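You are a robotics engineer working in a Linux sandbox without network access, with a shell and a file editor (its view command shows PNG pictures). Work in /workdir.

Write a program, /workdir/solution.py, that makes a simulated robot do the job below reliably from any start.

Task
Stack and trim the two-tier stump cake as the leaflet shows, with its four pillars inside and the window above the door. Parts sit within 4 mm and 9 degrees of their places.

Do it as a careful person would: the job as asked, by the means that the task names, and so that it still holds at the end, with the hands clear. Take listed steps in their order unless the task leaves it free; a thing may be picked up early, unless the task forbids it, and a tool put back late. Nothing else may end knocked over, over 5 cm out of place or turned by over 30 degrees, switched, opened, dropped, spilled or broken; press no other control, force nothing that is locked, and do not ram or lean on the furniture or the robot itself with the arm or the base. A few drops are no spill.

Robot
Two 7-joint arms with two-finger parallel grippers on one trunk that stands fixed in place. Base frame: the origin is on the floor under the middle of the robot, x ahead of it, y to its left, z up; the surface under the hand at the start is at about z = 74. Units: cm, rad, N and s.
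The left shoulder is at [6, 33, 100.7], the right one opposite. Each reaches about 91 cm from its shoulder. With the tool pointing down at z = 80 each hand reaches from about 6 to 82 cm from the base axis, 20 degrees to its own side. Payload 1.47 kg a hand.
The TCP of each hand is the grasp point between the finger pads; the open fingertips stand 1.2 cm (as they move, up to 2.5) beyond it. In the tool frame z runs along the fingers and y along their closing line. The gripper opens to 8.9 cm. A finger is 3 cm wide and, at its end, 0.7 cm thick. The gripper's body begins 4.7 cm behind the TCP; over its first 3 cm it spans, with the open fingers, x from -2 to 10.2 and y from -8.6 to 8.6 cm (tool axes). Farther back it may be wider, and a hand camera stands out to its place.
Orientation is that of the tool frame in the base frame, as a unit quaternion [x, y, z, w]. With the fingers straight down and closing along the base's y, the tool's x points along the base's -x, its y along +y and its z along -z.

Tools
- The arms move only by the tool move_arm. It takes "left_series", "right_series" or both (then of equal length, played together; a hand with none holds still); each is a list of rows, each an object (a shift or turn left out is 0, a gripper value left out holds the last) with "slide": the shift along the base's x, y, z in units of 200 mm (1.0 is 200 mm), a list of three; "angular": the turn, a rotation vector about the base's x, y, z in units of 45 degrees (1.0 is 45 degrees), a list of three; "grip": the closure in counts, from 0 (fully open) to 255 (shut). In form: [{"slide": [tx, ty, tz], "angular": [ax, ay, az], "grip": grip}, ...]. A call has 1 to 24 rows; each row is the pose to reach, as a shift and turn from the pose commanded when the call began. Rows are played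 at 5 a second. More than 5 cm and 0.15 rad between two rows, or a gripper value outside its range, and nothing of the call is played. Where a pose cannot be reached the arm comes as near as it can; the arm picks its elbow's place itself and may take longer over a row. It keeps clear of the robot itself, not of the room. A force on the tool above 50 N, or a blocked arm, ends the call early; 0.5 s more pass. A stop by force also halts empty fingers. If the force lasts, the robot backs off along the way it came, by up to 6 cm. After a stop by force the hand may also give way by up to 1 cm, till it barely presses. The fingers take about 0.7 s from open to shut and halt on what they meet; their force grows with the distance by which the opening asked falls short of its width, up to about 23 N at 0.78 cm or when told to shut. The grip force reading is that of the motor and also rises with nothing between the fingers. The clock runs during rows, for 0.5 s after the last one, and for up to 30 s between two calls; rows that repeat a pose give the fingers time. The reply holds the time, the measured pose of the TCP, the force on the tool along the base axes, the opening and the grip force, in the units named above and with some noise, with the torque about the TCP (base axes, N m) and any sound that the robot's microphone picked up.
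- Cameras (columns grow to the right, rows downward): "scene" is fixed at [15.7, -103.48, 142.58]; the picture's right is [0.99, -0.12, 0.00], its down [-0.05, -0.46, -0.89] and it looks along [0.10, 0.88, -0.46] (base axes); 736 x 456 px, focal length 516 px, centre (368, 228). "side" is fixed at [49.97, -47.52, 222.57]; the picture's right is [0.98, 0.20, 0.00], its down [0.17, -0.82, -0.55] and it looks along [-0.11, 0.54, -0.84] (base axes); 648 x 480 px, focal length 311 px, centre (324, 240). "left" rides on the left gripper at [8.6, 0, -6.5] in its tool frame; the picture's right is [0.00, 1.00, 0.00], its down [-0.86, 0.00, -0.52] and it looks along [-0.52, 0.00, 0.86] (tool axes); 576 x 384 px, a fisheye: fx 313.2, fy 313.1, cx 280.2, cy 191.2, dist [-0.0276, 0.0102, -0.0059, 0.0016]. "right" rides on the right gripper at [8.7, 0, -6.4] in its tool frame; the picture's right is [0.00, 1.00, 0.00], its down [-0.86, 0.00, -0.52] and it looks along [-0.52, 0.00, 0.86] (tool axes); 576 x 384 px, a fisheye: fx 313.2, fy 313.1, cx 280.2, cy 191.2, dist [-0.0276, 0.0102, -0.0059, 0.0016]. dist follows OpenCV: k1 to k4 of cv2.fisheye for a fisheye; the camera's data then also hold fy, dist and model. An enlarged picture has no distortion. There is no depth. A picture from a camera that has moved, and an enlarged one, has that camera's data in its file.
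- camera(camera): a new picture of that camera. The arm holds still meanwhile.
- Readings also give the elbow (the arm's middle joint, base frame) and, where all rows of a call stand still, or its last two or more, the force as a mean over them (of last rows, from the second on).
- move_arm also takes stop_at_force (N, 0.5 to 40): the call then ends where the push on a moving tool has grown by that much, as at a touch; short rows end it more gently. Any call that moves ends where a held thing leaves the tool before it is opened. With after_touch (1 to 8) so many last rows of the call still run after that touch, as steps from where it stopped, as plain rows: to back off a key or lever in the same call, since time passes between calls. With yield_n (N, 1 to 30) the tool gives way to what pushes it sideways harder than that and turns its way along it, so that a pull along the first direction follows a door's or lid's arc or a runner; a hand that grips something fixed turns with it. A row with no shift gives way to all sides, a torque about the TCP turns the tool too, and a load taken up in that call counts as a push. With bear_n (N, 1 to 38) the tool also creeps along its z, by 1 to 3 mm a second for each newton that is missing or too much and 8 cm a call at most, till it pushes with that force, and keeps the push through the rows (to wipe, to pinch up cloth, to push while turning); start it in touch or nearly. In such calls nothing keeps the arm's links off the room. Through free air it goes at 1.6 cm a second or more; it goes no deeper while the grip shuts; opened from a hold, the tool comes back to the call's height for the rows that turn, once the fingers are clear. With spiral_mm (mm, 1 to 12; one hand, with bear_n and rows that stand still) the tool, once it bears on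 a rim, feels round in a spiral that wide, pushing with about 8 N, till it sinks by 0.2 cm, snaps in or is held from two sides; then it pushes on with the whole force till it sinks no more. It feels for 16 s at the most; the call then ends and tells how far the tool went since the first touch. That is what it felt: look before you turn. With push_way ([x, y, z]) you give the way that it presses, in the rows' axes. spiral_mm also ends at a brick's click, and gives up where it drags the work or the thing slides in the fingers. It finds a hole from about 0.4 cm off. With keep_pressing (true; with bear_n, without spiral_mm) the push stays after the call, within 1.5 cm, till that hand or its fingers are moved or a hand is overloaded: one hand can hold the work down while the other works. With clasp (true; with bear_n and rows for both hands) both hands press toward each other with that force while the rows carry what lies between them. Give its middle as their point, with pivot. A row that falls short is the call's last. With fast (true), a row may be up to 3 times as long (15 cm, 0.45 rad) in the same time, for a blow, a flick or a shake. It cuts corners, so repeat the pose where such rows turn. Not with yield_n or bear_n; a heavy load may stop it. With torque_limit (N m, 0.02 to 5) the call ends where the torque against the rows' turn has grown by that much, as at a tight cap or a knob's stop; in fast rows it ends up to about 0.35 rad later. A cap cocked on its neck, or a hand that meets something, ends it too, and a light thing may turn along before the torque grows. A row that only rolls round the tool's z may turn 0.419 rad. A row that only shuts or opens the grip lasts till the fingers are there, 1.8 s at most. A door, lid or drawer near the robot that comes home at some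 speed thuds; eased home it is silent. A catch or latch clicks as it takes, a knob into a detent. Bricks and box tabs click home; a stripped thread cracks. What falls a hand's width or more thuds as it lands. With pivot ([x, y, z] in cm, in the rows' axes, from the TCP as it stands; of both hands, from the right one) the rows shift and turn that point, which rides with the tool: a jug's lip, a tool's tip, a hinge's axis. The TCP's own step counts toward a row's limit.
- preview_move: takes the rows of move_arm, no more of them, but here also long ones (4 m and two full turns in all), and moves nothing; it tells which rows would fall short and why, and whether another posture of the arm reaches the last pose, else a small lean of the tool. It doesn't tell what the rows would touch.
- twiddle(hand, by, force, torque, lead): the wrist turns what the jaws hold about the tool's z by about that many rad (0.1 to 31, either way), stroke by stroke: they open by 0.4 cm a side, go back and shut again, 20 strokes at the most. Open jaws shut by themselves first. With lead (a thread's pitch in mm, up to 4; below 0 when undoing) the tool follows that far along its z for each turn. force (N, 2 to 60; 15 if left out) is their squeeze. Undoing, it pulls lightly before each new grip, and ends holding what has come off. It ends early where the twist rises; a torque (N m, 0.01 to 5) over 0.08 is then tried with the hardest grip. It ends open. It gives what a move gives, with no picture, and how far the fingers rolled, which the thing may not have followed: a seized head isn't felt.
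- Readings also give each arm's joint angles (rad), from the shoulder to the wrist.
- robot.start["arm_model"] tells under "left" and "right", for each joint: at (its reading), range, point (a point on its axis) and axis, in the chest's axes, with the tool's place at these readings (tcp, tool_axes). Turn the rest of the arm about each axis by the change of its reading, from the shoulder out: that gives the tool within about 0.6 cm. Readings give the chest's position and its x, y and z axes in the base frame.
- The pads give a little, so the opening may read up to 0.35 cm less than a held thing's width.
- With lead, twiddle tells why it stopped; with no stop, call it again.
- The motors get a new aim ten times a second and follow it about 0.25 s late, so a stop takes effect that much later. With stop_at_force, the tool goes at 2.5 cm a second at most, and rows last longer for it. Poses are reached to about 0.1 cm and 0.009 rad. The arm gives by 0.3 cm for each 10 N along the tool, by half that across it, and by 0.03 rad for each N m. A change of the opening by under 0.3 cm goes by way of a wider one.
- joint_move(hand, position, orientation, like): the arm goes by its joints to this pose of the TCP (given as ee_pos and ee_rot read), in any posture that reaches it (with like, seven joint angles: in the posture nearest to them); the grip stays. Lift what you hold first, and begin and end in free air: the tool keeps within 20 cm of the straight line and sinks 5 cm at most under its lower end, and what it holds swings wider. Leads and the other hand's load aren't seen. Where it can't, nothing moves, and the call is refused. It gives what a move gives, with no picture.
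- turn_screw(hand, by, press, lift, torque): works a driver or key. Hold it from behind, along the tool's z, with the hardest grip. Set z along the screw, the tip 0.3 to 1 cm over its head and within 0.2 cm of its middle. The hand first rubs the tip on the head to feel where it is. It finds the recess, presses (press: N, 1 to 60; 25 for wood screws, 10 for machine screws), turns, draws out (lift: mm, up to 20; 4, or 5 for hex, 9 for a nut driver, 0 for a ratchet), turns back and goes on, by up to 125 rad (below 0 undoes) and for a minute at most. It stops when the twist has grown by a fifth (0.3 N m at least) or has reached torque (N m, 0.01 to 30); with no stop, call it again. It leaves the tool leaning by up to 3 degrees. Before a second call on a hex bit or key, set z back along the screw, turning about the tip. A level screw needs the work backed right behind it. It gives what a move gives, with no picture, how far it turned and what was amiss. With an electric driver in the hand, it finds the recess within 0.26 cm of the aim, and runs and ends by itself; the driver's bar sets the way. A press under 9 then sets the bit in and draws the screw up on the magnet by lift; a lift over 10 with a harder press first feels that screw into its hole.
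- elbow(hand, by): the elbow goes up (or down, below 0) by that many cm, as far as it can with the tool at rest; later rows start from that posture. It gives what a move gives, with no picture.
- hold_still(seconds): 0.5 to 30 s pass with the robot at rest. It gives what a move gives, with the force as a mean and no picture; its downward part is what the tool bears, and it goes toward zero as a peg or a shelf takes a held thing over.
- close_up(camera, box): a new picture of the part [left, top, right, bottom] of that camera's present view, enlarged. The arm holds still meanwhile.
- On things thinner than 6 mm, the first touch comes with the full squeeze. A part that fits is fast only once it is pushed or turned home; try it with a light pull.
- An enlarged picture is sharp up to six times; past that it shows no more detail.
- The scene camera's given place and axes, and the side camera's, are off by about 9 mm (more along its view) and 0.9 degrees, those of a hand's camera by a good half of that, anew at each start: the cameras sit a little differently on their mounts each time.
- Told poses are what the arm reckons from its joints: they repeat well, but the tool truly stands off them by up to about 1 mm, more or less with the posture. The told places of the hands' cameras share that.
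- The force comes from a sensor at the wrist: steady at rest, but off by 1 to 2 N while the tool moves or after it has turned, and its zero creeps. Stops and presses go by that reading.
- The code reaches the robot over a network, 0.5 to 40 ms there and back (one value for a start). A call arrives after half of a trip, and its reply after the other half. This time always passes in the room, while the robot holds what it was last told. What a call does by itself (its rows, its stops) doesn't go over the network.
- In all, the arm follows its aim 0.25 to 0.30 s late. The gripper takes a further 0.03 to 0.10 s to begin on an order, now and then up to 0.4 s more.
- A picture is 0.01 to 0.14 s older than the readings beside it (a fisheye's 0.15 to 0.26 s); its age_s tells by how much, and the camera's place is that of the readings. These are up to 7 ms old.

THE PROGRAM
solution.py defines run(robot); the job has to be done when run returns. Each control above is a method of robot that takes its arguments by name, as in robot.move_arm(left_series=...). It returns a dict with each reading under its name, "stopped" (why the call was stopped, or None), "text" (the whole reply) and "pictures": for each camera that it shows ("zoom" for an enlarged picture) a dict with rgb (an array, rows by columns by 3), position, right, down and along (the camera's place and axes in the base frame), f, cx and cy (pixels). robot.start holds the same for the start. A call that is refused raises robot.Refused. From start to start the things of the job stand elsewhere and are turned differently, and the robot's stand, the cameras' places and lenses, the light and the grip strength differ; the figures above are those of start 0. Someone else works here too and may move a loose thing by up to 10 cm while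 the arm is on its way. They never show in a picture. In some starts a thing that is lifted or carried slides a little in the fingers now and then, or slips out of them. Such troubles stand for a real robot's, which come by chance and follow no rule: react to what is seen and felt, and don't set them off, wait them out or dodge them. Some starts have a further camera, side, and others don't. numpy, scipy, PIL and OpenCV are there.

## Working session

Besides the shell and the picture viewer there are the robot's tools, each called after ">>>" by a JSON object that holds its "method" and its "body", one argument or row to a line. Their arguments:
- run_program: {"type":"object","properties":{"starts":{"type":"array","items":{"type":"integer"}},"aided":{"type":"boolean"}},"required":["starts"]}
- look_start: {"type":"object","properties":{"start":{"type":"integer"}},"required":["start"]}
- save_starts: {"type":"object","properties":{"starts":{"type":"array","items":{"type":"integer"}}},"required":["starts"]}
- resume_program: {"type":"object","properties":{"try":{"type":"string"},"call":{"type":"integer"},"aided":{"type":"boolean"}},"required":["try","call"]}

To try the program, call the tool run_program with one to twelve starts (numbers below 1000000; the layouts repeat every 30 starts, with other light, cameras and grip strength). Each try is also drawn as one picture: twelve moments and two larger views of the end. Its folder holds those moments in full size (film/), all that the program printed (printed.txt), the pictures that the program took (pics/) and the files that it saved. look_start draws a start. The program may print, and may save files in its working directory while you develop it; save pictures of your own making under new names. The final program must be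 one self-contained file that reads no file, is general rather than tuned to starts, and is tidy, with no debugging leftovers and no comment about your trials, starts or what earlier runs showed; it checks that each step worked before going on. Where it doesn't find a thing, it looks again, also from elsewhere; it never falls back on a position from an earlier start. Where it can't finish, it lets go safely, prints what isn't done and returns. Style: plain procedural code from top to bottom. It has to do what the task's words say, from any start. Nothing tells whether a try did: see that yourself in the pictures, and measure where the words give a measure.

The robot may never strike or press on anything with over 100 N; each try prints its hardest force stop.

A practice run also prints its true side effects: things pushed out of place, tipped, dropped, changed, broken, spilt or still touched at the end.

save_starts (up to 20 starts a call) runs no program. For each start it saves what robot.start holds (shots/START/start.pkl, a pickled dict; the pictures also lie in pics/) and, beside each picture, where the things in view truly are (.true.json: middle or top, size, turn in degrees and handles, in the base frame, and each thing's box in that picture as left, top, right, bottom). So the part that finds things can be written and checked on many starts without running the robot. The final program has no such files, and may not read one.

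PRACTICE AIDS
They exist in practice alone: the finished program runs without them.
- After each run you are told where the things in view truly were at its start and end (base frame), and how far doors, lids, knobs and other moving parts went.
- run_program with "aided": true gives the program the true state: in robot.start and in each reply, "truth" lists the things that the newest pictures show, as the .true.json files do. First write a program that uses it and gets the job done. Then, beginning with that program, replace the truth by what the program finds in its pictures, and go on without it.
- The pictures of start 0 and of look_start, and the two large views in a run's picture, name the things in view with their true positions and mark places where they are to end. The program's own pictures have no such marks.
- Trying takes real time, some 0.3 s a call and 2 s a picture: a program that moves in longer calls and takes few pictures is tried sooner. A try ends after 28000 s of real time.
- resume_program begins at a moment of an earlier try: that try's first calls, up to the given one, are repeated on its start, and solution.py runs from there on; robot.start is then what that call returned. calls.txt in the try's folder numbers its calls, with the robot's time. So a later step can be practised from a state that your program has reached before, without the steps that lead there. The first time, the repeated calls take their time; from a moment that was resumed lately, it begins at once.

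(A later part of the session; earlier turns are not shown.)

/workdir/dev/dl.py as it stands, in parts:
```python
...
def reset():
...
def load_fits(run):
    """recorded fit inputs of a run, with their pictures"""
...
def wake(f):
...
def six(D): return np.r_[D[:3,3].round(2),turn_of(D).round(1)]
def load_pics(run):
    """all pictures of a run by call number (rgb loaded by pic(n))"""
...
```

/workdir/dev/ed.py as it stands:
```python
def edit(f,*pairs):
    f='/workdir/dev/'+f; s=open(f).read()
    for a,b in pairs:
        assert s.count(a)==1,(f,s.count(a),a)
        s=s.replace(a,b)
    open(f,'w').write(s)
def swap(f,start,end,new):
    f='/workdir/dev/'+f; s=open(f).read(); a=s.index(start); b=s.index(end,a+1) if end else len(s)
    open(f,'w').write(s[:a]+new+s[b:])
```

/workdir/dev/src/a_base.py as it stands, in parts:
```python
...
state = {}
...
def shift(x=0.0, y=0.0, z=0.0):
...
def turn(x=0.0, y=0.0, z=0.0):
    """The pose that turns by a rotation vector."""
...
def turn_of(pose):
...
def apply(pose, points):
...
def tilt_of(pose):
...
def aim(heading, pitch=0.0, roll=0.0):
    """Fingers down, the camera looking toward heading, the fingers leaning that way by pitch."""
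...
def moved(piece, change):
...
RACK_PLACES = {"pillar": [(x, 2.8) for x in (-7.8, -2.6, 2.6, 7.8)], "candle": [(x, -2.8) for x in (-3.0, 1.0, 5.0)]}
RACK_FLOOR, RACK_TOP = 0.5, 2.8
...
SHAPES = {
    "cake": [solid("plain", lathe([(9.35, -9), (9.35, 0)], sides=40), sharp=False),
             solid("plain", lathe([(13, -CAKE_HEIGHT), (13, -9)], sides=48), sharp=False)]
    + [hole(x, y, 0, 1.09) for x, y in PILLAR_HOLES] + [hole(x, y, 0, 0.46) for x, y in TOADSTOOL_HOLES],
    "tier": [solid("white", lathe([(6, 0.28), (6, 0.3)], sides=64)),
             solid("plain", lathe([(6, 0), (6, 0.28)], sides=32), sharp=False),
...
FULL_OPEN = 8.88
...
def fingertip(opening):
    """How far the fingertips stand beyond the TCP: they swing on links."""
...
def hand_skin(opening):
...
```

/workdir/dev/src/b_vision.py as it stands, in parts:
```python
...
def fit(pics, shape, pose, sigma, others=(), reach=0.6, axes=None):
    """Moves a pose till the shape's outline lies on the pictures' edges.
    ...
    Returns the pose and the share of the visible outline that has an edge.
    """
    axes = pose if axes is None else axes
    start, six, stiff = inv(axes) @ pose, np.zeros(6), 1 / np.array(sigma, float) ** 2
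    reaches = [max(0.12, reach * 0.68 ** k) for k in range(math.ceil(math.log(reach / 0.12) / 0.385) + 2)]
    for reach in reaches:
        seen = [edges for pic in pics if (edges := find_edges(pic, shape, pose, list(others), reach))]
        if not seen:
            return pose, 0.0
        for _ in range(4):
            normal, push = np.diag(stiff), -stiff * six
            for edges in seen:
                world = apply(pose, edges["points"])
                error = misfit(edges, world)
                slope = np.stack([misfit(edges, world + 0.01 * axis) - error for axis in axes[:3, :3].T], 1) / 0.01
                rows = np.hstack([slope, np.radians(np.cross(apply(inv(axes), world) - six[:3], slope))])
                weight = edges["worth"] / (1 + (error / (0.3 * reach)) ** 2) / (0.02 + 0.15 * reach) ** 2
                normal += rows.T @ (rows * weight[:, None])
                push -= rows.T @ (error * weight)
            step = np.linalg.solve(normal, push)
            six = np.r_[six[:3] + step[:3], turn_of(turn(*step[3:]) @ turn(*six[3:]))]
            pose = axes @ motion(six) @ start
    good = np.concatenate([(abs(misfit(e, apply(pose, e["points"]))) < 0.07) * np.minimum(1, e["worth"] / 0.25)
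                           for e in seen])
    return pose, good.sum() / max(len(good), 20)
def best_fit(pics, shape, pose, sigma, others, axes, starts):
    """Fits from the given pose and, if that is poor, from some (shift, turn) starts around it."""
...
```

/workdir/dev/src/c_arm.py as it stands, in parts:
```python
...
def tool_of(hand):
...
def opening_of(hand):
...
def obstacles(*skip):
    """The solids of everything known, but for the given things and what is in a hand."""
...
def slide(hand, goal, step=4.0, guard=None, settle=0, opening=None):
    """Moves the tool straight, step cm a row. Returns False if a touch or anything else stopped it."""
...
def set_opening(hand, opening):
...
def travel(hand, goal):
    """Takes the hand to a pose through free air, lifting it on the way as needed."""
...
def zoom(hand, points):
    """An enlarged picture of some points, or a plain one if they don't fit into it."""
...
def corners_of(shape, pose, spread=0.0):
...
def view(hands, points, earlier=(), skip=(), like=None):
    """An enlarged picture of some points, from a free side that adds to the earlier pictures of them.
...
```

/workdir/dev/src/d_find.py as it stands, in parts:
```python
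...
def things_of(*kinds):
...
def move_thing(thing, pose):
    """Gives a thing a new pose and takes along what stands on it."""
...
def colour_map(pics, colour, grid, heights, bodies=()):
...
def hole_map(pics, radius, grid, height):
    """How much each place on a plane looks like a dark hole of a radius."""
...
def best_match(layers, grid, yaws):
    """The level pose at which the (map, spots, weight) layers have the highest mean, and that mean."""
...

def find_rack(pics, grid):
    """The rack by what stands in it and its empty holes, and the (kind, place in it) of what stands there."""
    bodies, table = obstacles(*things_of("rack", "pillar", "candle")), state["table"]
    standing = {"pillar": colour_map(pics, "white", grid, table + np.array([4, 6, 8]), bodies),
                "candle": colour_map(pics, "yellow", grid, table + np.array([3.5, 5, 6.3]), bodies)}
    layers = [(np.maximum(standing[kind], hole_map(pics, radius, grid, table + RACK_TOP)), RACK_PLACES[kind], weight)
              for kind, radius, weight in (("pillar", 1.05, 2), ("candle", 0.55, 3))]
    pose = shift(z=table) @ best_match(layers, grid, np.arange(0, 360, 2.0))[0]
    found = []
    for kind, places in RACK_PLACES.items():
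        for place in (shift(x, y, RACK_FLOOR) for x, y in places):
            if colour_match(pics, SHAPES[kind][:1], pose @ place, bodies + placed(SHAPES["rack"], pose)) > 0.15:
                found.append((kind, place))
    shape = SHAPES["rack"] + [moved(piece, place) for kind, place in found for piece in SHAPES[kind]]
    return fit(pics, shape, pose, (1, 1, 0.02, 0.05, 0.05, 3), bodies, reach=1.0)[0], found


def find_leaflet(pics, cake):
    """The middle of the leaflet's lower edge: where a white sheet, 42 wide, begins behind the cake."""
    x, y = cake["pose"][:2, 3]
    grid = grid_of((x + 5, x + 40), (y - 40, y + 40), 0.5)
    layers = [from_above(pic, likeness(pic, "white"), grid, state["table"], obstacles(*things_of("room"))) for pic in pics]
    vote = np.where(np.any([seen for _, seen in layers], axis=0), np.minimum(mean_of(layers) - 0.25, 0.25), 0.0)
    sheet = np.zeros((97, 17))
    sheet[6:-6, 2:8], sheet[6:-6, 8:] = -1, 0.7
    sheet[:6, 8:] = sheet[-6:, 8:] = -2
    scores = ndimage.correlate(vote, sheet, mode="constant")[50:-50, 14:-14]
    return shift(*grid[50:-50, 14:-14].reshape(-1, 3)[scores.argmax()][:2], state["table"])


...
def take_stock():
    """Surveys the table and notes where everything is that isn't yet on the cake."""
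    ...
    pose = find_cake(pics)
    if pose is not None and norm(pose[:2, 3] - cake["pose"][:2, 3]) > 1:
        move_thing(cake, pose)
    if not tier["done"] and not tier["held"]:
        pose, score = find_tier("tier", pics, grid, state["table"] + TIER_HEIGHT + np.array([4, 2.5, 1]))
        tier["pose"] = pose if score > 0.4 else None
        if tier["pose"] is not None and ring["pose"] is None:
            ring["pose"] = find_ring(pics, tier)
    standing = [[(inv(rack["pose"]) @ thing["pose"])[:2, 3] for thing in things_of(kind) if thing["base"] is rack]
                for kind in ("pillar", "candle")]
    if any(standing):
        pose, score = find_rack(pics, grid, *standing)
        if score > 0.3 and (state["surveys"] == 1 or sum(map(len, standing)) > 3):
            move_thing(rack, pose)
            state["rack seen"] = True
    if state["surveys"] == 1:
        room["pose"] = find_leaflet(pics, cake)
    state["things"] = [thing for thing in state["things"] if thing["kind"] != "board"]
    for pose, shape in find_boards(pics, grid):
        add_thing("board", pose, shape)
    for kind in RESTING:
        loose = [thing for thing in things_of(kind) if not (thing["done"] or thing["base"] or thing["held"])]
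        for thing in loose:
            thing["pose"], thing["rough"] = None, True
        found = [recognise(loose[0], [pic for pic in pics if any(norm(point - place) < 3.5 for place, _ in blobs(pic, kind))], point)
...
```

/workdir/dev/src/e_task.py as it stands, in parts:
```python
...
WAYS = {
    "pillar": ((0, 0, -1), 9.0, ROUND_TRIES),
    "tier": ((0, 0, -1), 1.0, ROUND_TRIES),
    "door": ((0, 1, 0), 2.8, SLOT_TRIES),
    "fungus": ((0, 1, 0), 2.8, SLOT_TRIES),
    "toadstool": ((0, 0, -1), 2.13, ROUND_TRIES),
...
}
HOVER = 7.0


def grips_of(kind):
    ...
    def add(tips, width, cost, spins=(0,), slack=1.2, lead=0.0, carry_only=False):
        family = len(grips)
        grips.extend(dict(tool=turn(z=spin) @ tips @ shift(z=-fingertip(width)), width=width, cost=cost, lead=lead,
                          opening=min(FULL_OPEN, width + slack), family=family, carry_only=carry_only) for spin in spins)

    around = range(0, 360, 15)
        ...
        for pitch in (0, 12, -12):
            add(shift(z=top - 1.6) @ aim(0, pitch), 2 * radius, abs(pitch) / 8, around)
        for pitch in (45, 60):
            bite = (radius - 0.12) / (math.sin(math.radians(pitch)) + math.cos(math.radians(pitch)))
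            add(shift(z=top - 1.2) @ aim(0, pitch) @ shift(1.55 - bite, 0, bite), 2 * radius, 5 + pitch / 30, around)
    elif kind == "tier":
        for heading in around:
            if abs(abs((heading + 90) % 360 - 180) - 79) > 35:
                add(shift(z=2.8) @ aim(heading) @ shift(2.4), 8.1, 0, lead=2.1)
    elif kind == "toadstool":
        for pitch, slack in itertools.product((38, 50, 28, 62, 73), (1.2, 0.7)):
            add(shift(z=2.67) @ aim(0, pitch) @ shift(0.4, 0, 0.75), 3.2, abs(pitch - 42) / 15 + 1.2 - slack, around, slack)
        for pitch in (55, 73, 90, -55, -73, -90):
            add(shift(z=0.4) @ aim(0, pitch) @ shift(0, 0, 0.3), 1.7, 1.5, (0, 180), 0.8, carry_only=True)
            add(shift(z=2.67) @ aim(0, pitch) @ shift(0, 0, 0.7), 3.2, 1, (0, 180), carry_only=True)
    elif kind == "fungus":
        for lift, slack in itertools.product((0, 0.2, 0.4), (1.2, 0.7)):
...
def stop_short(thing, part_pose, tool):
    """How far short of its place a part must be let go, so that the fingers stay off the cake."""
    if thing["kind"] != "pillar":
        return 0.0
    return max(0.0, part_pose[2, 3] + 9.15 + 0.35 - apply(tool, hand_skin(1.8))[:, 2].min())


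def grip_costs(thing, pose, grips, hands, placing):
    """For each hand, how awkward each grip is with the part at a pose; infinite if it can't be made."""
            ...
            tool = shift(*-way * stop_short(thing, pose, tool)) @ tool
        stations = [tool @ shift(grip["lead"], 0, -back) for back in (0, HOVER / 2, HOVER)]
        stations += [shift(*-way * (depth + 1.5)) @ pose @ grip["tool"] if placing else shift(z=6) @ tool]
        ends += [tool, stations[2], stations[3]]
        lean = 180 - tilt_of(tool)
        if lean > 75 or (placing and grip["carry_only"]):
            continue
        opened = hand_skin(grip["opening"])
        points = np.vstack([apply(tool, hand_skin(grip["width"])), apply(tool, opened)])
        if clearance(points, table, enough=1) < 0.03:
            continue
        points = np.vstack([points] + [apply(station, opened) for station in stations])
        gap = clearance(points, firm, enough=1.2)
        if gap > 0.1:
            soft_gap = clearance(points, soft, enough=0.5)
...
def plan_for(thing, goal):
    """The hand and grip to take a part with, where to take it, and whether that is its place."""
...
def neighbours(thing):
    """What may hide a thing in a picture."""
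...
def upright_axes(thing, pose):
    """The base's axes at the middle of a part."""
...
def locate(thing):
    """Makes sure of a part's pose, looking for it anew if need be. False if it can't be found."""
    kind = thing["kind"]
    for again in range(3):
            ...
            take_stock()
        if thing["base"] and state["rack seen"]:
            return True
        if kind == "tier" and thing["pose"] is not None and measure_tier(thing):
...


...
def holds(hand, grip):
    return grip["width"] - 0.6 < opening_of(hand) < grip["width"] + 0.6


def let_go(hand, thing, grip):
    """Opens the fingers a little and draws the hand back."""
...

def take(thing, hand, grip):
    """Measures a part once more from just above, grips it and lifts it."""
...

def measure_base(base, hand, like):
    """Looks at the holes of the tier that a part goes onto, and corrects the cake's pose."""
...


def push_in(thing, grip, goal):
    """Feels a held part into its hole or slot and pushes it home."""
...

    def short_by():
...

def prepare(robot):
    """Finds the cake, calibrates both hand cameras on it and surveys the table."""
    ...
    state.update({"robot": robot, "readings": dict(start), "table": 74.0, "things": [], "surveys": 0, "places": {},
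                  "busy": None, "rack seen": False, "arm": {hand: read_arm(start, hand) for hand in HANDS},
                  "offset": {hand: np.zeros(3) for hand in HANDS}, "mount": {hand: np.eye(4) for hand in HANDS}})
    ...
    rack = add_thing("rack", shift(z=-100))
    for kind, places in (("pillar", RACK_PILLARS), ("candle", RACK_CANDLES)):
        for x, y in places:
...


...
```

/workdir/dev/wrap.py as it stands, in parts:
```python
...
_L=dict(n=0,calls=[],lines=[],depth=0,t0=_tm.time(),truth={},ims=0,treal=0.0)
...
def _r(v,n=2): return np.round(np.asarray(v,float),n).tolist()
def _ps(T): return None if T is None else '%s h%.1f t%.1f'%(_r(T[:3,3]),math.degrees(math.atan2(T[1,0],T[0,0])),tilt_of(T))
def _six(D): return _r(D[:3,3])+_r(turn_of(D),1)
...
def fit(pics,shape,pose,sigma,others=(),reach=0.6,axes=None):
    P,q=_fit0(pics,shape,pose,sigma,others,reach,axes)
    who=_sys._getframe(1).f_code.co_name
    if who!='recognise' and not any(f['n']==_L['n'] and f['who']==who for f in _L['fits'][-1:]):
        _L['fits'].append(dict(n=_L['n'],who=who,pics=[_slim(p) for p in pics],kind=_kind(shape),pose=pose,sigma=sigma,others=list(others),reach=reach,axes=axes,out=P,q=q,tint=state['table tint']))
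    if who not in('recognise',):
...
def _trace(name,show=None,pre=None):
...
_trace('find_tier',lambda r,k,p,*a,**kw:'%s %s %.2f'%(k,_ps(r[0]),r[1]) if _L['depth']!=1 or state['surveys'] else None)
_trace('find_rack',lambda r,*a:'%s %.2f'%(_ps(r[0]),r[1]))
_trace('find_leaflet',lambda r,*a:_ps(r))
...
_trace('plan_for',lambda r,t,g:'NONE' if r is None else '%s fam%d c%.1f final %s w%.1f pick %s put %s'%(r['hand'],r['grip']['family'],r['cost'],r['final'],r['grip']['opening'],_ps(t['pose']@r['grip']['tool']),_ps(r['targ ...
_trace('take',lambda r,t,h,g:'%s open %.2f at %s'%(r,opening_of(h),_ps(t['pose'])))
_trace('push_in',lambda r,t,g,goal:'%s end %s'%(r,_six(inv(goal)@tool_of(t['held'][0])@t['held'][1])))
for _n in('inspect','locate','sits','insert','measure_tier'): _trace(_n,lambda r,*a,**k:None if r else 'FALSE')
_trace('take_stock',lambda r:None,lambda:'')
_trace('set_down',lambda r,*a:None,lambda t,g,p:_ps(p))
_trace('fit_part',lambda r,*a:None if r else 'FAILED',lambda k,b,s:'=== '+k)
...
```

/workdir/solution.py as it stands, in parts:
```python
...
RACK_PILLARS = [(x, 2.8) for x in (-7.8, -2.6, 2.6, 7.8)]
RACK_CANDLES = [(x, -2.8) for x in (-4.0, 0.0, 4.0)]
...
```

View /workdir/pics/m1.png

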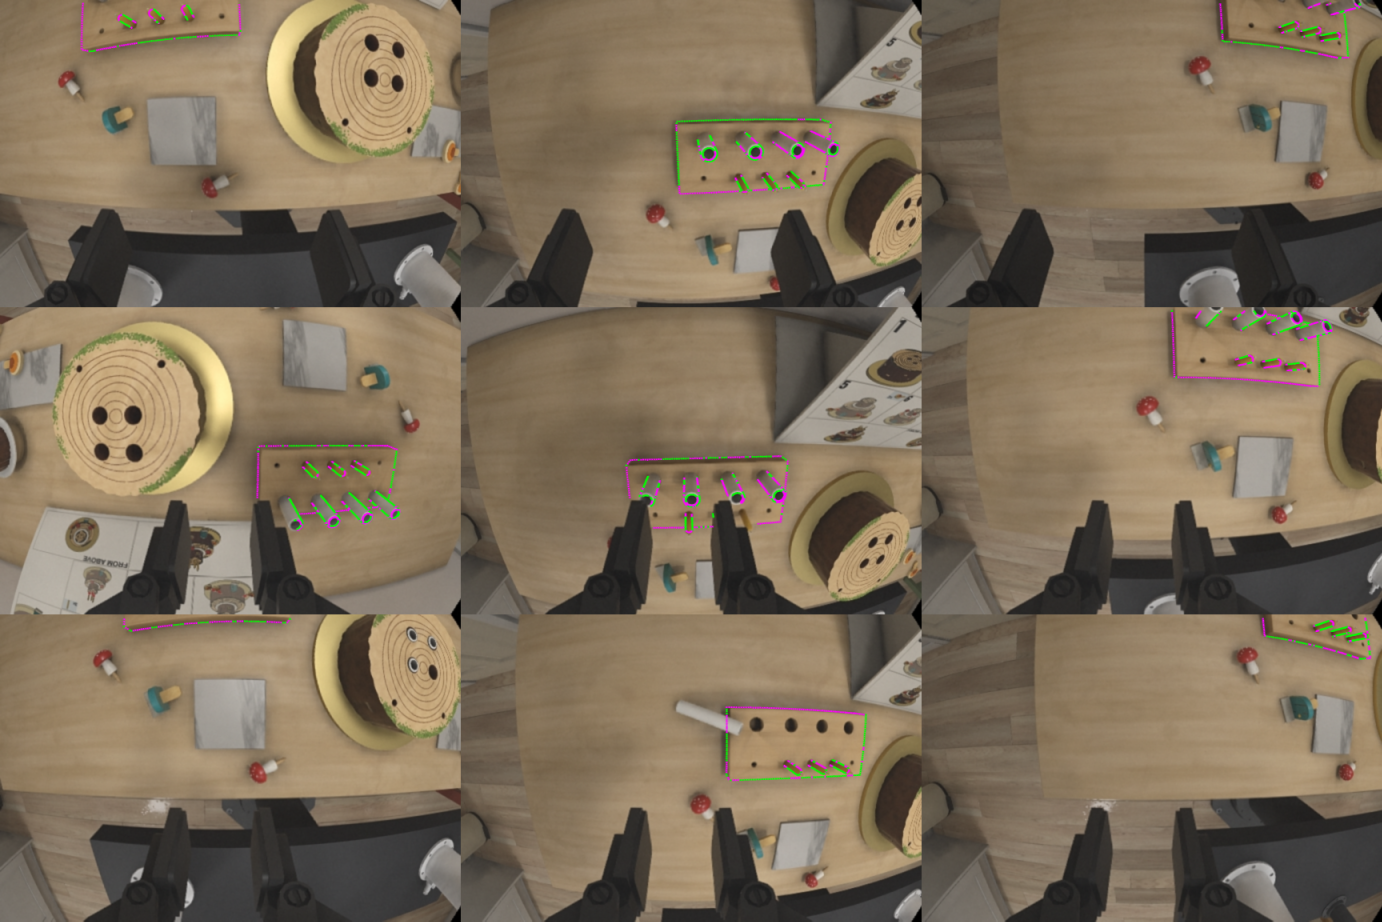

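```bash
cd /workdir/dev; python3 - <<'E'
from ed import *
edit('src/b_vision.py',
('''            return pose, 0.0
        for _ in range(4):
''','''            return pose, 0.0
        trust = min(1, 30 / sum(len(edges["points"]) for edges in seen)) / (0.02 + 0.15 * reach) ** 2
        for _ in range(4):
'''),
('''weight = edges["worth"] / (1 + (error / (0.3 * reach)) ** 2) / (0.02 + 0.15 * reach) ** 2''','''weight = trust * edges["worth"] / (1 + (error / (0.3 * reach)) ** 2)'''))
swap('src/d_find.py','def find_rack(','def find_leaflet(','''def find_rack(pics, grid, rack):
    """The rack, by what stands in it and by its empty holes. None if it isn't seen."""
    riders = [thing for thing in state["things"] if thing["base"] is rack]
    bodies, table = obstacles(rack, *riders), state["table"]
    layers = [(np.maximum(colour_map(pics, SHAPES[kind][0]["colour"], grid, table + np.array(heights), bodies),
                          hole_map(pics, radius, grid, table + RACK_TOP)), RACK_PLACES[kind], weight)
              for kind, heights, radius, weight in (("pillar", (4, 6, 8), 1.05, 2), ("candle", (3.5, 5, 6.3), 0.55, 3))]
    pose, score = best_match(layers, grid, np.arange(0, 360, 2.0))
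    shape = rack["shape"] + [moved(piece, inv(rack["pose"]) @ thing["pose"]) for thing in riders for piece in thing["shape"]]
    return fit(pics, shape, shift(z=table) @ pose, (1, 1, 0.01, 0.03, 0.03, 3), bodies)[0] if score > 0.35 else None


''')
swap('src/d_find.py','    standing = [[(inv(rack','    if state["surveys"] == 1:\n        room','''    pose = find_rack(pics, grid, rack)
    if pose is not None:
        move_thing(rack, pose)
''')
edit('src/e_task.py',
('''add(shift(z=2.8) @ aim(heading) @ shift(2.4), 8.1, 0, lead=2.1)''','''add(shift(z=2.8) @ aim(heading) @ shift(2.4), 8.85, 0, lead=2.1)'''),
('''        family = len(grips)
        grips.extend(dict(tool=turn(z=spin) @ tips @ shift(z=-fingertip(width)), width=width, cost=cost, lead=lead,
                          opening=min(FULL_OPEN, width + slack), family=family, carry_only=carry_only) for spin in spins)
''','''        family, pressed = len(grips), width if kind in RACK_PLACES else SOFT * width
        grips.extend(dict(tool=turn(z=spin) @ tips @ shift(z=-fingertip(pressed)), width=width, pressed=pressed,
                          opening=min(FULL_OPEN, width + slack), cost=cost, lead=lead, family=family,
                          carry_only=carry_only) for spin in spins)
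'''),
('''HOVER = 7.0
''','''HOVER = 7.0
SOFT = 0.92  # The fingers press cake and marzipan to about this share of their width.
'''),
('''    if thing["kind"] != "pillar":
        return 0.0
    return max(0.0, part_pose[2, 3] + 9.15 + 0.35 - apply(tool, hand_skin(1.8))[:, 2].min())
''','''    if thing["kind"] != "pillar":
        return 0.0
    points = apply(tool, hand_skin(1.8))
    points = points[norm(points[:, :2] - things_of("cake")[0]["pose"][:2, 3], axis=1) < 10.5]
    return max(0.0, part_pose[2, 3] + 9.35 - points[:, 2].min(initial=np.inf))
'''),
('''hand_skin(grip["width"])), apply(tool, opened)])''','''hand_skin(grip["pressed"])), apply(tool, opened)])'''),
('''        if thing["base"] and state["rack seen"]:
''','''        if thing["base"] and thing["base"]["pose"][2, 3] > 0:
'''),
('''    return grip["width"] - 0.6 < opening_of(hand) < grip["width"] + 0.6''','''    return abs(opening_of(hand) - grip["pressed"]) < 0.35 + 0.08 * grip["pressed"]'''),
('''"busy": None, "rack seen": False, "arm"''','''"busy": None, "arm"'''),
('''    for kind, places in (("pillar", RACK_PILLARS), ("candle", RACK_CANDLES)):''','''    for kind, places in RACK_PLACES.items():'''))
swap('src/e_task.py','def take(','def measure_base(','''def grasp(thing, hand, grip):
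    """Measures a part once more from just above and grips it."""
    state["busy"] = hand
    if not travel(hand, thing["pose"] @ grip["tool"] @ shift(grip["lead"], 0, -HOVER)):
        return False
    set_opening(hand, grip["opening"])
    pic = zoom(hand, corners_of(thing["shape"], thing["pose"], 1.0))
    sigma = (0.4, 0.4, 0.02, 1.5, 1.5, 0.1) if thing["base"] else (0.3, 0.3, 0.03, 0.5, 0.5, 2)
    starts = [(x, y, 0, 0, 0, 0) for x, y in ((0.8, 0), (-0.8, 0), (0, 0.8), (0, -0.8))]
    pose, support = best_fit([pic], thing["shape"], thing["pose"], sigma, neighbours(thing),
                             upright_axes(thing, thing["pose"]), starts)
    if support < 0.55:
        return False
    thing["pose"], before = pose, pose @ grip["tool"] @ shift(grip["lead"])
    free = slide(hand, before @ shift(z=-4.5), step=1.5) and slide(hand, before @ shift(z=-0.8), step=0.4, guard=4)
    if free and not slide(hand, before, step=0.1, guard=3):
        free = (inv(before) @ tool_of(hand))[2, 3] > -0.3
        slide(hand, tool_of(hand) @ shift(z=-0.1))
    if free and grip["lead"]:
        free = slide(hand, tool_of(hand) @ shift(-grip["lead"]), step=0.3, guard=5)
    if free:
        set_opening(hand, 0)
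    if not free or not holds(hand, grip):
        let_go(hand, thing, grip)
        return False
    thing["held"], thing["from"], thing["base"] = (hand, inv(tool_of(hand)) @ pose), (pose, thing["base"]), None
    return True


def lift(hand):
    slide(hand, shift(z=3) @ tool_of(hand), step=0.6)
    slide(hand, shift(z=3) @ tool_of(hand), step=1.5)


def measure_held(thing, grip):
    """Measures how a part sits in the fingers, where it may have slid. False if it isn't seen there."""
    hand, held = thing["held"]
    share = 1 if thing["kind"] in RACK_PLACES else np.clip(opening_of(hand) / grip["width"], 0.85, 1)
    shape = [moved(piece, inv(held) @ np.diag([1, share, 1, 1]) @ held) for piece in thing["shape"]]
    tool, others = tool_of(hand), neighbours(thing)
    pic, axes = zoom(hand, corners_of(shape, tool @ held, 0.8)), tool @ shift(z=fingertip(grip["pressed"]) - 0.8)
    pose, support = fit([pic], shape, tool @ held, (0.04, 0.1, 0.04, 0.4, 0.4, 1), others, 0.3, axes)
    slid = norm((inv(axes) @ pose @ inv(tool @ held) @ axes)[[0, 2], 3]) > 0.15
    if slid or support < 0.8:
        starts = [(0, 0, 0.6, 0, 0, 0), (0, 0, 0, 0, 10, 0), (0, 0, 0, 0, -10, 0), (0.6, 0, 0, 0, 0, 0), (-0.6, 0, 0, 0, 0, 0)]
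        loose = best_fit([pic], shape, tool @ held, (0.2, 0.1, 0.4, 1, 5, 3), others, axes, starts)
        if loose[1] > support + (0 if slid else 0.08):
            pose, support = loose
    if support > 0.5:
        thing["held"] = hand, inv(tool) @ pose
    return support > 0.5


''')
swap('src/e_task.py','def push_in(','def prepare(','''def short_by(thing, goal):
    """How far a held part still is from its place, along the way it goes in."""
    hand, held = thing["held"]
    return (goal - tool_of(hand) @ held)[:3, 3] @ goal[:3, :3] @ WAYS[thing["kind"]][0]


def feel_in(thing, grip, goal, depth):
    """Pokes gently around a hole or slot till the held part's tip is in. Returns the tool's pose for home."""
    hand, held = thing["held"]
    way, _, tries = WAYS[thing["kind"]]
    way, home = goal[:3, :3] @ way, goal @ inv(held)
    unsure = np.array([0.0, 0, 1]) if abs(way[2]) < 0.5 else np.cross(home[:3, 1], way)
    unsure /= norm(unsure)
    for a, b in tries:
        line = shift(*(a * unsure + b * np.cross(way, unsure))) @ home
        slide(hand, shift(*-way * (depth + 0.45)) @ line, step=0.4)
        if slide(hand, shift(*-way * (depth - 0.6)) @ line, step=0.08, guard=2.5) or short_by(thing, goal) < depth - 0.45:
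            return line
        if not holds(hand, grip):
            break
        slide(hand, shift(*-way * 0.5) @ tool_of(hand), step=0.3)
    return None


def push_home(thing, grip, goal, line, end):
    """Pushes a part on till it is end cm short of its place, easing it sideways where it binds."""
    hand, way = thing["held"][0], goal[:3, :3] @ WAYS[thing["kind"]][0]
    across = np.cross(line[:3, 1], way) / norm(np.cross(line[:3, 1], way))
    for ease in (0, 0.08, -0.08, 0.16, -0.16):
        eased = shift(*ease * across) @ line
        if ease:
            slide(hand, shift(*-way * (short_by(thing, goal) + 0.2)) @ eased)
        went = short_by(thing, goal) < end + 0.9 or slide(hand, shift(*-way * (end + 0.8)) @ eased, step=0.25, guard=4)
        if went and slide(hand, shift(*-way * end) @ eased, step=0.08, guard=3) or short_by(thing, goal) < max(end, 0) + 0.25:
            break
    return holds(hand, grip) and short_by(thing, goal) < max(end, 0) + 0.5


def insert(thing, plan, base):
    """Carries a held part to the cake, measures both, and puts it in. False if it is still out."""
    hand, grip = plan["hand"], plan["grip"]
    way, depth, _ = WAYS[thing["kind"]]
    seat = inv(base["pose"]) @ plan["target"]
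    for _ in range(3):
        if not holds(hand, grip) or not measure_base(base, hand, base["pose"] @ seat @ grip["tool"]):
            return False
        goal = base["pose"] @ seat
        before = shift(z=0.6) @ goal @ shift(*-np.array(way) * (depth + 1.2))
        if holds(hand, grip) and travel(hand, before @ inv(thing["held"][1])) and holds(hand, grip) and measure_held(thing, grip):
            slide(hand, before @ inv(thing["held"][1]), step=1.0)
            line = feel_in(thing, grip, goal, depth)
            if line is not None and push_home(thing, grip, goal, line, stop_short(thing, goal, line) or -0.4):
                return True
            slide(hand, tool_of(hand) @ thing["held"][1] @ shift(*-np.array(way) * (depth + 1.2 - short_by(thing, goal)))
                  @ inv(thing["held"][1]), step=0.5)
    return False


def set_down(thing, grip, pose, rack=None):
    """Lowers a held part till it rests at about a pose, on the table or in the rack, and lets go."""
    hand = thing["held"][0]
    if travel(hand, shift(z=4) @ pose @ inv(thing["held"][1])) and holds(hand, grip):
        measure_held(thing, grip)
        rest = feel_in(thing, grip, pose, RACK_TOP - RACK_FLOOR) if rack else pose @ inv(thing["held"][1])
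        if rest is not None and slide(hand, shift(z=0.6) @ rest, step=0.4, guard=3):
            slide(hand, shift(z=-0.3) @ rest, step=0.08, guard=2.5)
            thing["base"] = rack
    let_go(hand, thing, grip)


def sits(thing, hand, goal):
    """Checks in pictures whether a part that was let go sits at its place: "home", "partly" or None."""
    points, axes, way = corners_of(thing["shape"], goal, 0.8), upright_axes(thing, goal), np.array(WAYS[thing["kind"]][0])
    sigma = (0.1, 0.1, 0.3, 0.3, 0.3, 0.1) if thing["kind"] == "pillar" else (0.3, 0.3, 0.15, 4, 4, 4)
    starts = [np.r_[goal[:3, :3] @ way * -out, 0, 0, 0] for out in (0.7, 1.4)]
    pics, verdict = [zoom(hand, points)], None
    while True:
        pose, support = best_fit(pics, thing["shape"], goal, sigma, neighbours(thing), axes, starts)
        error = inv(goal) @ pose
        off = apply(error, thing["shape"][0]["middle"]) - thing["shape"][0]["middle"]
        turned = norm(turn_of(error)) if thing["kind"] in ("door", "fungus", "tier") else tilt_of(error)
        if support > 0.45:
            thing["pose"] = pose
            if norm(off) < (0.25 if len(pics) == 1 else 0.35) and turned < 8:
                return "home"
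            verdict = "partly" if norm(np.cross(off, way)) < 0.5 and turned < 15 else None
        pic = view([hand], points, pics, skip=[thing]) if len(pics) == 1 else None
        if not pic:
            return verdict
        pics.append(pic)


def settle(thing, plan, goal):
    """Lets go of a part that has been put in, and pushes it on if it stands out. True if it is home."""
    hand, grip = plan["hand"], plan["grip"]
    for _ in range(3):
        let_go(hand, thing, grip)
        verdict = sits(thing, hand, goal)
        if verdict != "partly" or thing["kind"] in ("tier", "pillar") or not grasp(thing, hand, grip):
            return verdict == "home"
        way = goal[:3, :3] @ WAYS[thing["kind"]][0]
        push_home(thing, grip, goal, shift(*way * short_by(thing, goal)) @ tool_of(hand), -0.4)
    let_go(hand, thing, grip)
    return sits(thing, hand, goal) == "home"


def fit_part(kind, base, seat):
    """Puts one part of a kind at its seat on the large or the small tier, trying again as needed."""
    for _ in range(8):
        thing = min((thing for thing in things_of(kind) if not thing["done"]),
                    key=lambda thing: (len(thing["misses"]), thing["pose"] is None))
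        if not locate(thing):
            return False
        plan = plan_for(thing, base["pose"] @ seat)
        if plan is None:
            thing["misses"].append(None)
            continue
        hand, grip, spin = plan["hand"], plan["grip"], inv(base["pose"] @ seat) @ plan["target"]
        if not grasp(thing, hand, grip):
            thing["misses"].append(grip["family"])
            if thing["base"] and len(thing["misses"]) > 1:
                thing["base"] = None
                take_stock()
            continue
        lift(hand)
        if not plan["final"]:
            set_down(thing, grip, plan["target"])
        elif insert(thing, plan, base):
            if settle(thing, plan, base["pose"] @ seat @ spin):
                thing["done"], thing["base"] = True, base
                return True
        elif holds(hand, grip):
            thing["misses"].append(grip["family"])
            set_down(thing, grip, *thing["from"])
        else:
            thing["held"] = None
            take_stock()
    return False


''')
edit('wrap.py',
("_trace('find_rack',lambda r,*a:'%s %.2f'%(_ps(r[0]),r[1]))","_trace('find_rack',lambda r,*a:str(_ps(r)))"),
("_trace('take',lambda r,t,h,g:'%s open %.2f at %s'%(r,opening_of(h),_ps(t['pose'])))\n_trace('push_in',lambda r,t,g,goal:'%s end %s'%(r,_six(inv(goal)@tool_of(t['held'][0])@t['held'][1])))\nfor _n in('inspect','locate','sits','insert','measure_tier')",
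"""_MID={'door':('door',(0,0,-.1)),'fungus':('fungus',(0,-.125,.15)),'toadstool':('toadstool',(0,0,.92)),'pillar':('pillar',(0,0,4.575)),'tier':('small',(0,0,2.65)),'candle':('candle',(0,0,3.75)),'cake':('large',(0,0,-5.1))}
def _err(kind,P):
    T=next((c[2]['truth'] for c in _L['calls'][::-1] if c[0] in('camera','close_up') and 'truth' in c[2]),None)
    if T is None or P is None: return ''
    T=[t for t in (T['things'] if isinstance(T,dict) else T) if _MID[kind][0] in t['name'] and 'board' not in t['name']]
    if not T: return 'unseen'
    c=apply(P,_MID[kind][1]); t=min(T,key=lambda t:norm(c-t['centre']))
    return 'ERR %s yaw %.0f/%.0f tilt %.0f/%.0f'%(_r(c-t['centre']),math.degrees(math.atan2(P[1,0],P[0,0])),t['yaw'],tilt_of(P),t['tilt'])
_trace('grasp',lambda r,t,h,g:'%s open %.2f at %s %s'%(r,opening_of(h),_ps(t['pose']),_err(t['kind'],t['pose'])))
_trace('measure_held',lambda r,t,g:'%s %s'%(r,_err(t['kind'],tool_of(t['held'][0])@t['held'][1])))
_trace('measure_base',lambda r,b,*a:'%s %s'%(r,_err(b['kind'],b['pose'])))
_trace('sits',lambda r,t,h,g:'%s %s %s'%(r if r=='home' else 'FALSE '+str(r),_six(inv(g)@t['pose']),_err(t['kind'],t['pose'])))
_trace('feel_in',lambda r,t,g,goal,d:'FAILED' if r is None else 'in at %s'%_six(inv(goal)@tool_of(t['held'][0])@t['held'][1]))
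_trace('push_home',lambda r,t,g,goal,*a:'%s end %s'%(r,_six(inv(goal)@tool_of(t['held'][0])@t['held'][1])))
for _n in('inspect','locate','insert','measure_tier')"""),
("lambda t,g,p:_ps(p))","lambda t,g,p,*a:_ps(p))"),
("    who=_sys._getframe(1).f_code.co_name\n","    who=_sys._getframe(1).f_code.co_name\n    if who=='best_fit': who=_sys._getframe(2).f_code.co_name+'+'\n"))
E
./build.sh; cat > t7.py <<'E'
from dl import *
reset(); pic,ns,calls=load_pics('008'); F={f['n']:f for f in load_fits('008')}
for n in (103,128,150,176,194,343,387,418,480,602,286):
    f=wake(F[n]); p=f['pics'][0]; H=inv(p['tool'])@f['pose']; k=1 if f['kind']=='pillar' else .92
    S=[moved(s,inv(H)@np.diag([1,k,1,1])@H) for s in f['shape']]; A=f['axes']
    for sig,reach in(((0.04, 0.1, 0.04, 0.4, 0.4, 1),.3),((0.2, 0.1, 0.4, 1, 5, 3),.6)):
        P,q=fit([p],S,f['pose'],sig,f['others'],reach,A); print(n,f['kind'],six(inv(A)@P@inv(f['pose'])@A),round(q,2),end='   ')
    print()
for n,f in F.items():
    if f['who'] in('take','sits') and n<440:
        wake(f); A=f['axes']; P,q=fit(f['pics'],f['shape'],f['pose'],f['sigma'],f['others'],.6,A); print(n,f['who'],f['kind'],six(inv(A)@P@inv(f['pose'])@A),round(q,2),'was',six(inv(A)@f['out']@inv(f['pose'])@A),round(f['q'],2))
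E
OMP_NUM_THREADS=1 python3 t7.py
```

```text
1615 ../solution.py
103 pillar [-0.04 -0.05 -0.06 -0.2   0.1  -0.  ] 0.95   103 pillar [ 0.   -0.06 -0.1  -0.4  -0.    0.  ] 0.97   
128 pillar [-0.05 -0.08 -0.07 -0.4   0.1   0.  ] 0.94   128 pillar [-0.02 -0.09 -0.11 -0.6   0.    0.1 ] 0.95   
150 pillar [ 0.01 -0.03 -0.01 -0.2   0.2   0.  ] 0.95   150 pillar [ 0.04 -0.03 -0.04 -0.2   0.2   0.1 ] 0.95   
176 pillar [-0.01 -0.04 -0.02 -0.2   0.    0.  ] 0.93   176 pillar [ 0.01 -0.04 -0.04 -0.2  -0.    0.  ] 0.93   
194 pillar [ 0.01  0.06  0.01 -0.1   0.   -0.  ] 0.7   194 pillar [ 0.01  0.04 -0.08 -0.4   0.3  -0.1 ] 0.67   
343 tier [-0.02 -0.08 -0.01 -0.    0.2  -0.2 ] 0.91   343 tier [-0.03 -0.08 -0.01 -0.1   0.2  -0.2 ] 0.87   
387 door [-0.06 -0.13 -0.01 -0.    0.1   0.3 ] 0.97   387 door [-0.1  -0.12 -0.01 -0.    1.4   0.4 ] 0.97   
418 door [-0.01 -0.09 -0.03 -0.   -0.    0.1 ] 0.98   418 door [ 0.01 -0.09 -0.07  0.1   0.9   0.3 ] 0.98   
480 door [-0.09 -0.08 -0.05 -0.   -0.1   0.1 ] 0.98   480 door [-0.12 -0.08 -0.06  0.    0.9   0.1 ] 0.98   
602 door [-0.09 -0.06 -0.04  0.1  -0.1  -0.1 ] 0.98   602 door [-0.14 -0.06 -0.04  0.1   1.   -0.1 ] 0.99   
286 pillar [ 0.03 -0.06  0.03 -0.    0.1   0.6 ] 0.97   286 pillar [-0.02 -0.07  0.05  0.    1.6   1.1 ] 0.98   
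65 take pillar [ 0.24 -0.35 -0.    0.4  -0.5  -0.  ] 0.49 was [ 0.23 -0.42 -0.    0.1  -0.2   0.  ] 0.41
91 take pillar [ 0.23  0.67  0.   -0.1   0.4   0.  ] 0.97 was [ 0.21  0.61  0.01 -0.1   0.4   0.  ] 0.85
112 sits pillar [-0.04  0.02  0.04 -0.   -0.1   0.  ] 0.98 was [-0.08 -0.02  0.07  0.1  -0.2  -0.  ] 0.79
116 take pillar [-0.01  0.66  0.   -0.2   0.4  -0.  ] 0.98 was [-0.02  0.6   0.01 -0.1   0.4  -0.  ] 0.85
137 sits pillar [ 0.07 -0.06  0.08  0.1   0.2  -0.  ] 1.0 was [ 0.02 -0.08  0.09  0.2   0.    0.  ] 0.79
140 take pillar [-0.22  0.67  0.    0.1   0.4   0.  ] 0.99 was [-0.25  0.62  0.01  0.2   0.3   0.  ] 0.88
161 sits pillar [ 0.04 -0.1   0.06  0.2   0.1  -0.  ] 1.0 was [-0.01 -0.12  0.08  0.3  -0.1  -0.  ] 0.83
165 take pillar [ 0.38  0.37 -0.    0.2   0.2  -0.  ] 0.69 was [ 0.44  0.63  0.   -0.1   0.4   0.  ] 0.85
267 take pillar [-0.02  0.    0.03  0.2  -0.1  -0.3 ] 1.0 was [-0.03 -0.02  0.01 -0.5   0.2  -0.3 ] 0.99
299 take pillar [ 0.01 -0.05  0.01  0.   -0.   -0.1 ] 1.0 was [ 0.01 -0.07 -0.03 -1.    0.4  -0.1 ] 1.0
318 sits pillar [ 0.   -0.06  0.    0.1   0.1   0.  ] 1.0 was [-0.01 -0.05 -0.01  0.1  -0.1  -0.  ] 1.0
330 take tier [-0.03  0.11  0.1   0.4  -0.   -0.1 ] 0.97 was [-0.06  0.05  0.11 -0.1   0.3   0.  ] 0.99
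358 sits tier [-0.03 -0.01  0.02  0.2  -0.3   1.5 ] 0.99 was [-0.08 -0.07 -0.02 -0.1  -0.1   1.6 ] 0.99
370 take door [-0.04 -0.07  0.04  0.7   0.5   0.4 ] 0.99 was [-0.1   0.09  0.08  0.9   0.6   0.4 ] 0.98
401 take door [-0.03 -0.1   0.04  0.9   0.2   0.  ] 1.0 was [-0.07 -0.    0.03  1.5   0.2   0.  ] 0.98
432 take door [-0.04 -0.08  0.03  0.8   0.1   0.  ] 0.98 was [-0.1   0.07  0.05  1.1  -0.1  -0.1 ] 0.96
```

>>> {"method": "run_program", "body": {
  "starts": [1,2,4],
  "aided": true
}}

```text
start 1: the program ran to its end; ended at 442 s after 268 calls; force stops 0; side effects: none; picture: runs/009_start1/film.png
truly, at the start (base frame, cm): large stump tier middle [46.5, -5.0, 79.1], turned -92.0 degrees; cake pillar middle [59.3, 31.3, 79.1], turned -88.0 degrees; cake pillar middle [59.5, 26.1, 79.1], turned -88.0 degrees; cake pillar middle [59.6, 20.9, 79.1], turned -88.0 degrees; cake pillar middle [59.7, 15.7, 79.1], turned -88.0 degrees; small stump tier middle [50.9, -36.1, 80.6], turned -88.0 degrees; beeswax candle middle [53.9, 26.3, 78.2], turned -88.0 degrees; beeswax candle middle [54.0, 22.3, 78.2], turned -88.0 degrees; beeswax candle middle [54.1, 18.3, 78.2], turned -88.0 degrees; marzipan toadstool middle [30.6, 14.4, 75.0], turned -157.0 degrees; marzipan toadstool middle [45.9, 37.7, 75.0], turned 122.0 degrees; marzipan shelf fungus middle [35.5, -32.6, 75.5], turned 176.0 degrees; marzipan shelf fungus middle [27.9, -41.0, 74.7], turned -78.0 degrees; marzipan shelf fungus middle [38.4, -51.8, 74.7], turned -147.0 degrees; marzipan fairy door middle [40.7, 29.1, 76.6], turned -159.0 degrees; marble door board middle [38.2, 20.0, 74.4], turned -90.0 degrees
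truly, at the end (base frame, cm): large stump tier middle [46.5, -5.0, 79.1], turned -92.0 degrees; cake pillar middle [50.7, -3.0, 79.8], turned -140.0 degrees; cake pillar middle [50.5, -7.2, 79.8], turned -113.0 degrees; cake pillar middle [46.4, -2.9, 79.8], turned -137.0 degrees; cake pillar middle [46.3, -7.2, 79.8], turned -151.0 degrees; small stump tier middle [49.2, -38.6, 82.5], turned -29.0 degrees; beeswax candle middle [53.9, 26.3, 78.2], turned -88.0 degrees; beeswax candle middle [54.0, 22.3, 78.2], turned -88.0 degrees; beeswax candle middle [54.1, 18.3, 78.2], turned -88.0 degrees; marzipan toadstool middle [30.6, 14.4, 75.0], turned -157.0 degrees; marzipan toadstool middle [45.9, 37.7, 75.0], turned 122.0 degrees; marzipan shelf fungus middle [35.5, -32.6, 75.5], turned 176.0 degrees; marzipan shelf fungus middle [27.9, -41.0, 74.7], turned -78.0 degrees; marzipan shelf fungus middle [38.4, -51.8, 74.7], turned -147.0 degrees; marzipan fairy door middle [40.7, 29.1, 76.6], turned -159.0 degrees; marble marzipan board middle [39.1, -32.4, 74.4], turned -91.0 degrees
Not done: tier, door, fungus, fungus, fungus, toadstool, toadstool, candle, candle, candle
calls 268 sim 442 real 369 robot 297 flags 7 ['insert -> FALSE', 'free_move -> FAILED right to [42.79, -21.0, 101.45] h-0.0 t1', 'measure_tier -> FALSE', 'measure_tier -> FALSE']

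start 2: the program ran to its end; ended at 431 s after 273 calls; force stops 0; side effects: stump tier broken; stump tier is still touched; picture: runs/009_start2/film.png
truly, at the start (base frame, cm): large stump tier middle [59.9, 4.0, 79.1], turned -91.0 degrees; cake pillar middle [64.4, 40.1, 79.1], turned -93.0 degrees; cake pillar middle [64.2, 34.9, 79.1], turned -93.0 degrees; cake pillar middle [63.9, 29.7, 79.1], turned -93.0 degrees; cake pillar middle [63.7, 24.5, 79.1], turned -93.0 degrees; small stump tier middle [65.3, -22.0, 80.6], turned -69.0 degrees; beeswax candle middle [58.6, 35.6, 78.2], turned -93.0 degrees; beeswax candle middle [58.4, 31.6, 78.2], turned -93.0 degrees; beeswax candle middle [58.2, 27.6, 78.2], turned -93.0 degrees; marzipan toadstool middle [47.6, 29.8, 75.8], turned 166.0 degrees; marzipan toadstool middle [71.5, 33.8, 75.0], turned 11.0 degrees; marzipan shelf fungus middle [46.7, -36.9, 75.2], turned 96.0 degrees; marzipan shelf fungus middle [47.5, -29.6, 75.7], turned -110.0 degrees; marzipan shelf fungus middle [59.1, -36.5, 75.3], turned 47.0 degrees; marzipan fairy door middle [40.2, 13.2, 76.6], turned 60.0 degrees; marble marzipan board middle [52.2, -28.4, 74.4], turned -85.0 degrees
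truly, at the end (base frame, cm): large stump tier middle [59.9, 4.0, 79.1], turned -91.0 degrees; cake pillar middle [64.1, 6.1, 79.8], turned -45.0 degrees; cake pillar middle [64.0, 1.8, 79.8], turned -60.0 degrees; cake pillar middle [59.8, 6.2, 79.8], turned -111.0 degrees; cake pillar middle [59.8, 1.8, 79.8], turned 153.0 degrees; small stump tier middle [30.7, -50.1, 109.8], turned 75.0 degrees; beeswax candle middle [58.6, 35.6, 78.2], turned -93.0 degrees; beeswax candle middle [58.4, 31.6, 78.2], turned -93.0 degrees; beeswax candle middle [58.2, 27.6, 78.2], turned -93.0 degrees; marzipan toadstool middle [47.6, 29.8, 75.8], turned 166.0 degrees; marzipan toadstool middle [71.5, 33.8, 75.0], turned 11.0 degrees; marzipan shelf fungus middle [46.7, -36.9, 75.2], turned 96.0 degrees; marzipan shelf fungus middle [47.5, -29.6, 75.7], turned -110.0 degrees; marzipan shelf fungus middle [59.1, -36.5, 75.3], turned 47.0 degrees; marzipan fairy door middle [40.2, 13.2, 76.6], turned 60.0 degrees; marble door board middle [46.8, 33.8, 74.4], turned -70.0 degrees
Not done: tier, door, fungus, fungus, fungus, toadstool, toadstool, candle, candle, candle
calls 273 sim 431 real 393 robot 327 flags 7 ['REFUSED joint_move it found no way there; nothing moved', 'feel_in -> FAILED', 'insert -> FALSE', 'measure_tier -> FALSE']

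start 4: the program ran to its end; ended at 516 s after 329 calls; force stops 0; side effects: stump tier broken; picture: runs/009_start4/film.png
truly, at the start (base frame, cm): large stump tier middle [52.0, -0.1, 79.1], turned -89.0 degrees; cake pillar middle [63.2, 40.9, 79.1], turned -88.0 degrees; cake pillar middle [63.4, 35.7, 79.1], turned -88.0 degrees; cake pillar middle [63.6, 30.5, 79.1], turned -88.0 degrees; cake pillar middle [63.8, 25.3, 79.1], turned -88.0 degrees; small stump tier middle [61.6, -31.9, 80.6], turned -111.0 degrees; beeswax candle middle [57.8, 35.9, 78.2], turned -88.0 degrees; beeswax candle middle [57.9, 31.9, 78.2], turned -88.0 degrees; beeswax candle middle [58.1, 27.9, 78.2], turned -88.0 degrees; marzipan toadstool middle [35.6, 28.8, 75.0], turned 47.0 degrees; marzipan toadstool middle [49.1, 18.5, 75.0], turned 178.0 degrees; marzipan shelf fungus middle [33.0, -9.4, 74.7], turned 39.0 degrees; marzipan shelf fungus middle [58.1, -17.8, 74.7], turned -90.0 degrees; marzipan shelf fungus middle [47.9, -45.7, 74.7], turned 179.0 degrees; marzipan fairy door middle [47.7, 37.6, 76.6], turned -144.0 degrees; marble door board middle [43.8, 27.4, 74.4], turned -115.0 degrees
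truly, at the end (base frame, cm): large stump tier middle [52.0, -0.1, 79.1], turned -89.0 degrees; cake pillar middle [56.1, 2.1, 79.8], turned -145.0 degrees; cake pillar middle [56.2, -2.2, 79.8], turned -29.0 degrees; cake pillar middle [51.9, 2.0, 79.8], turned -116.0 degrees; cake pillar middle [52.0, -2.2, 79.8], turned -112.0 degrees; small stump tier middle [61.8, -32.0, 80.6], turned -111.0 degrees; beeswax candle middle [57.8, 35.9, 78.2], turned -88.0 degrees; beeswax candle middle [57.9, 31.9, 78.2], turned -88.0 degrees; beeswax candle middle [58.1, 27.9, 78.2], turned -88.0 degrees; marzipan toadstool middle [35.6, 28.8, 75.0], turned 47.0 degrees; marzipan toadstool middle [49.1, 18.5, 75.0], turned 178.0 degrees; marzipan shelf fungus middle [33.0, -9.4, 74.7], turned 39.0 degrees; marzipan shelf fungus middle [58.1, -17.8, 74.7], turned -90.0 degrees; marzipan shelf fungus middle [47.9, -45.7, 74.7], turned 179.0 degrees; marzipan fairy door middle [47.7, 37.6, 76.6], turned -144.0 degrees; marble marzipan board middle [42.2, -28.5, 74.4], turned -90.0 degrees
Not done: tier, door, fungus, fungus, fungus, toadstool, toadstool, candle, candle, candle
calls 329 sim 516 real 434 robot 376 flags 9 ['feel_in -> FAILED', 'feel_in -> FAILED', 'push_home -> False end [-0.08, -0.22, 0.67, -0.1, 0.2, 0.3]', 'insert -> FALSE']
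```

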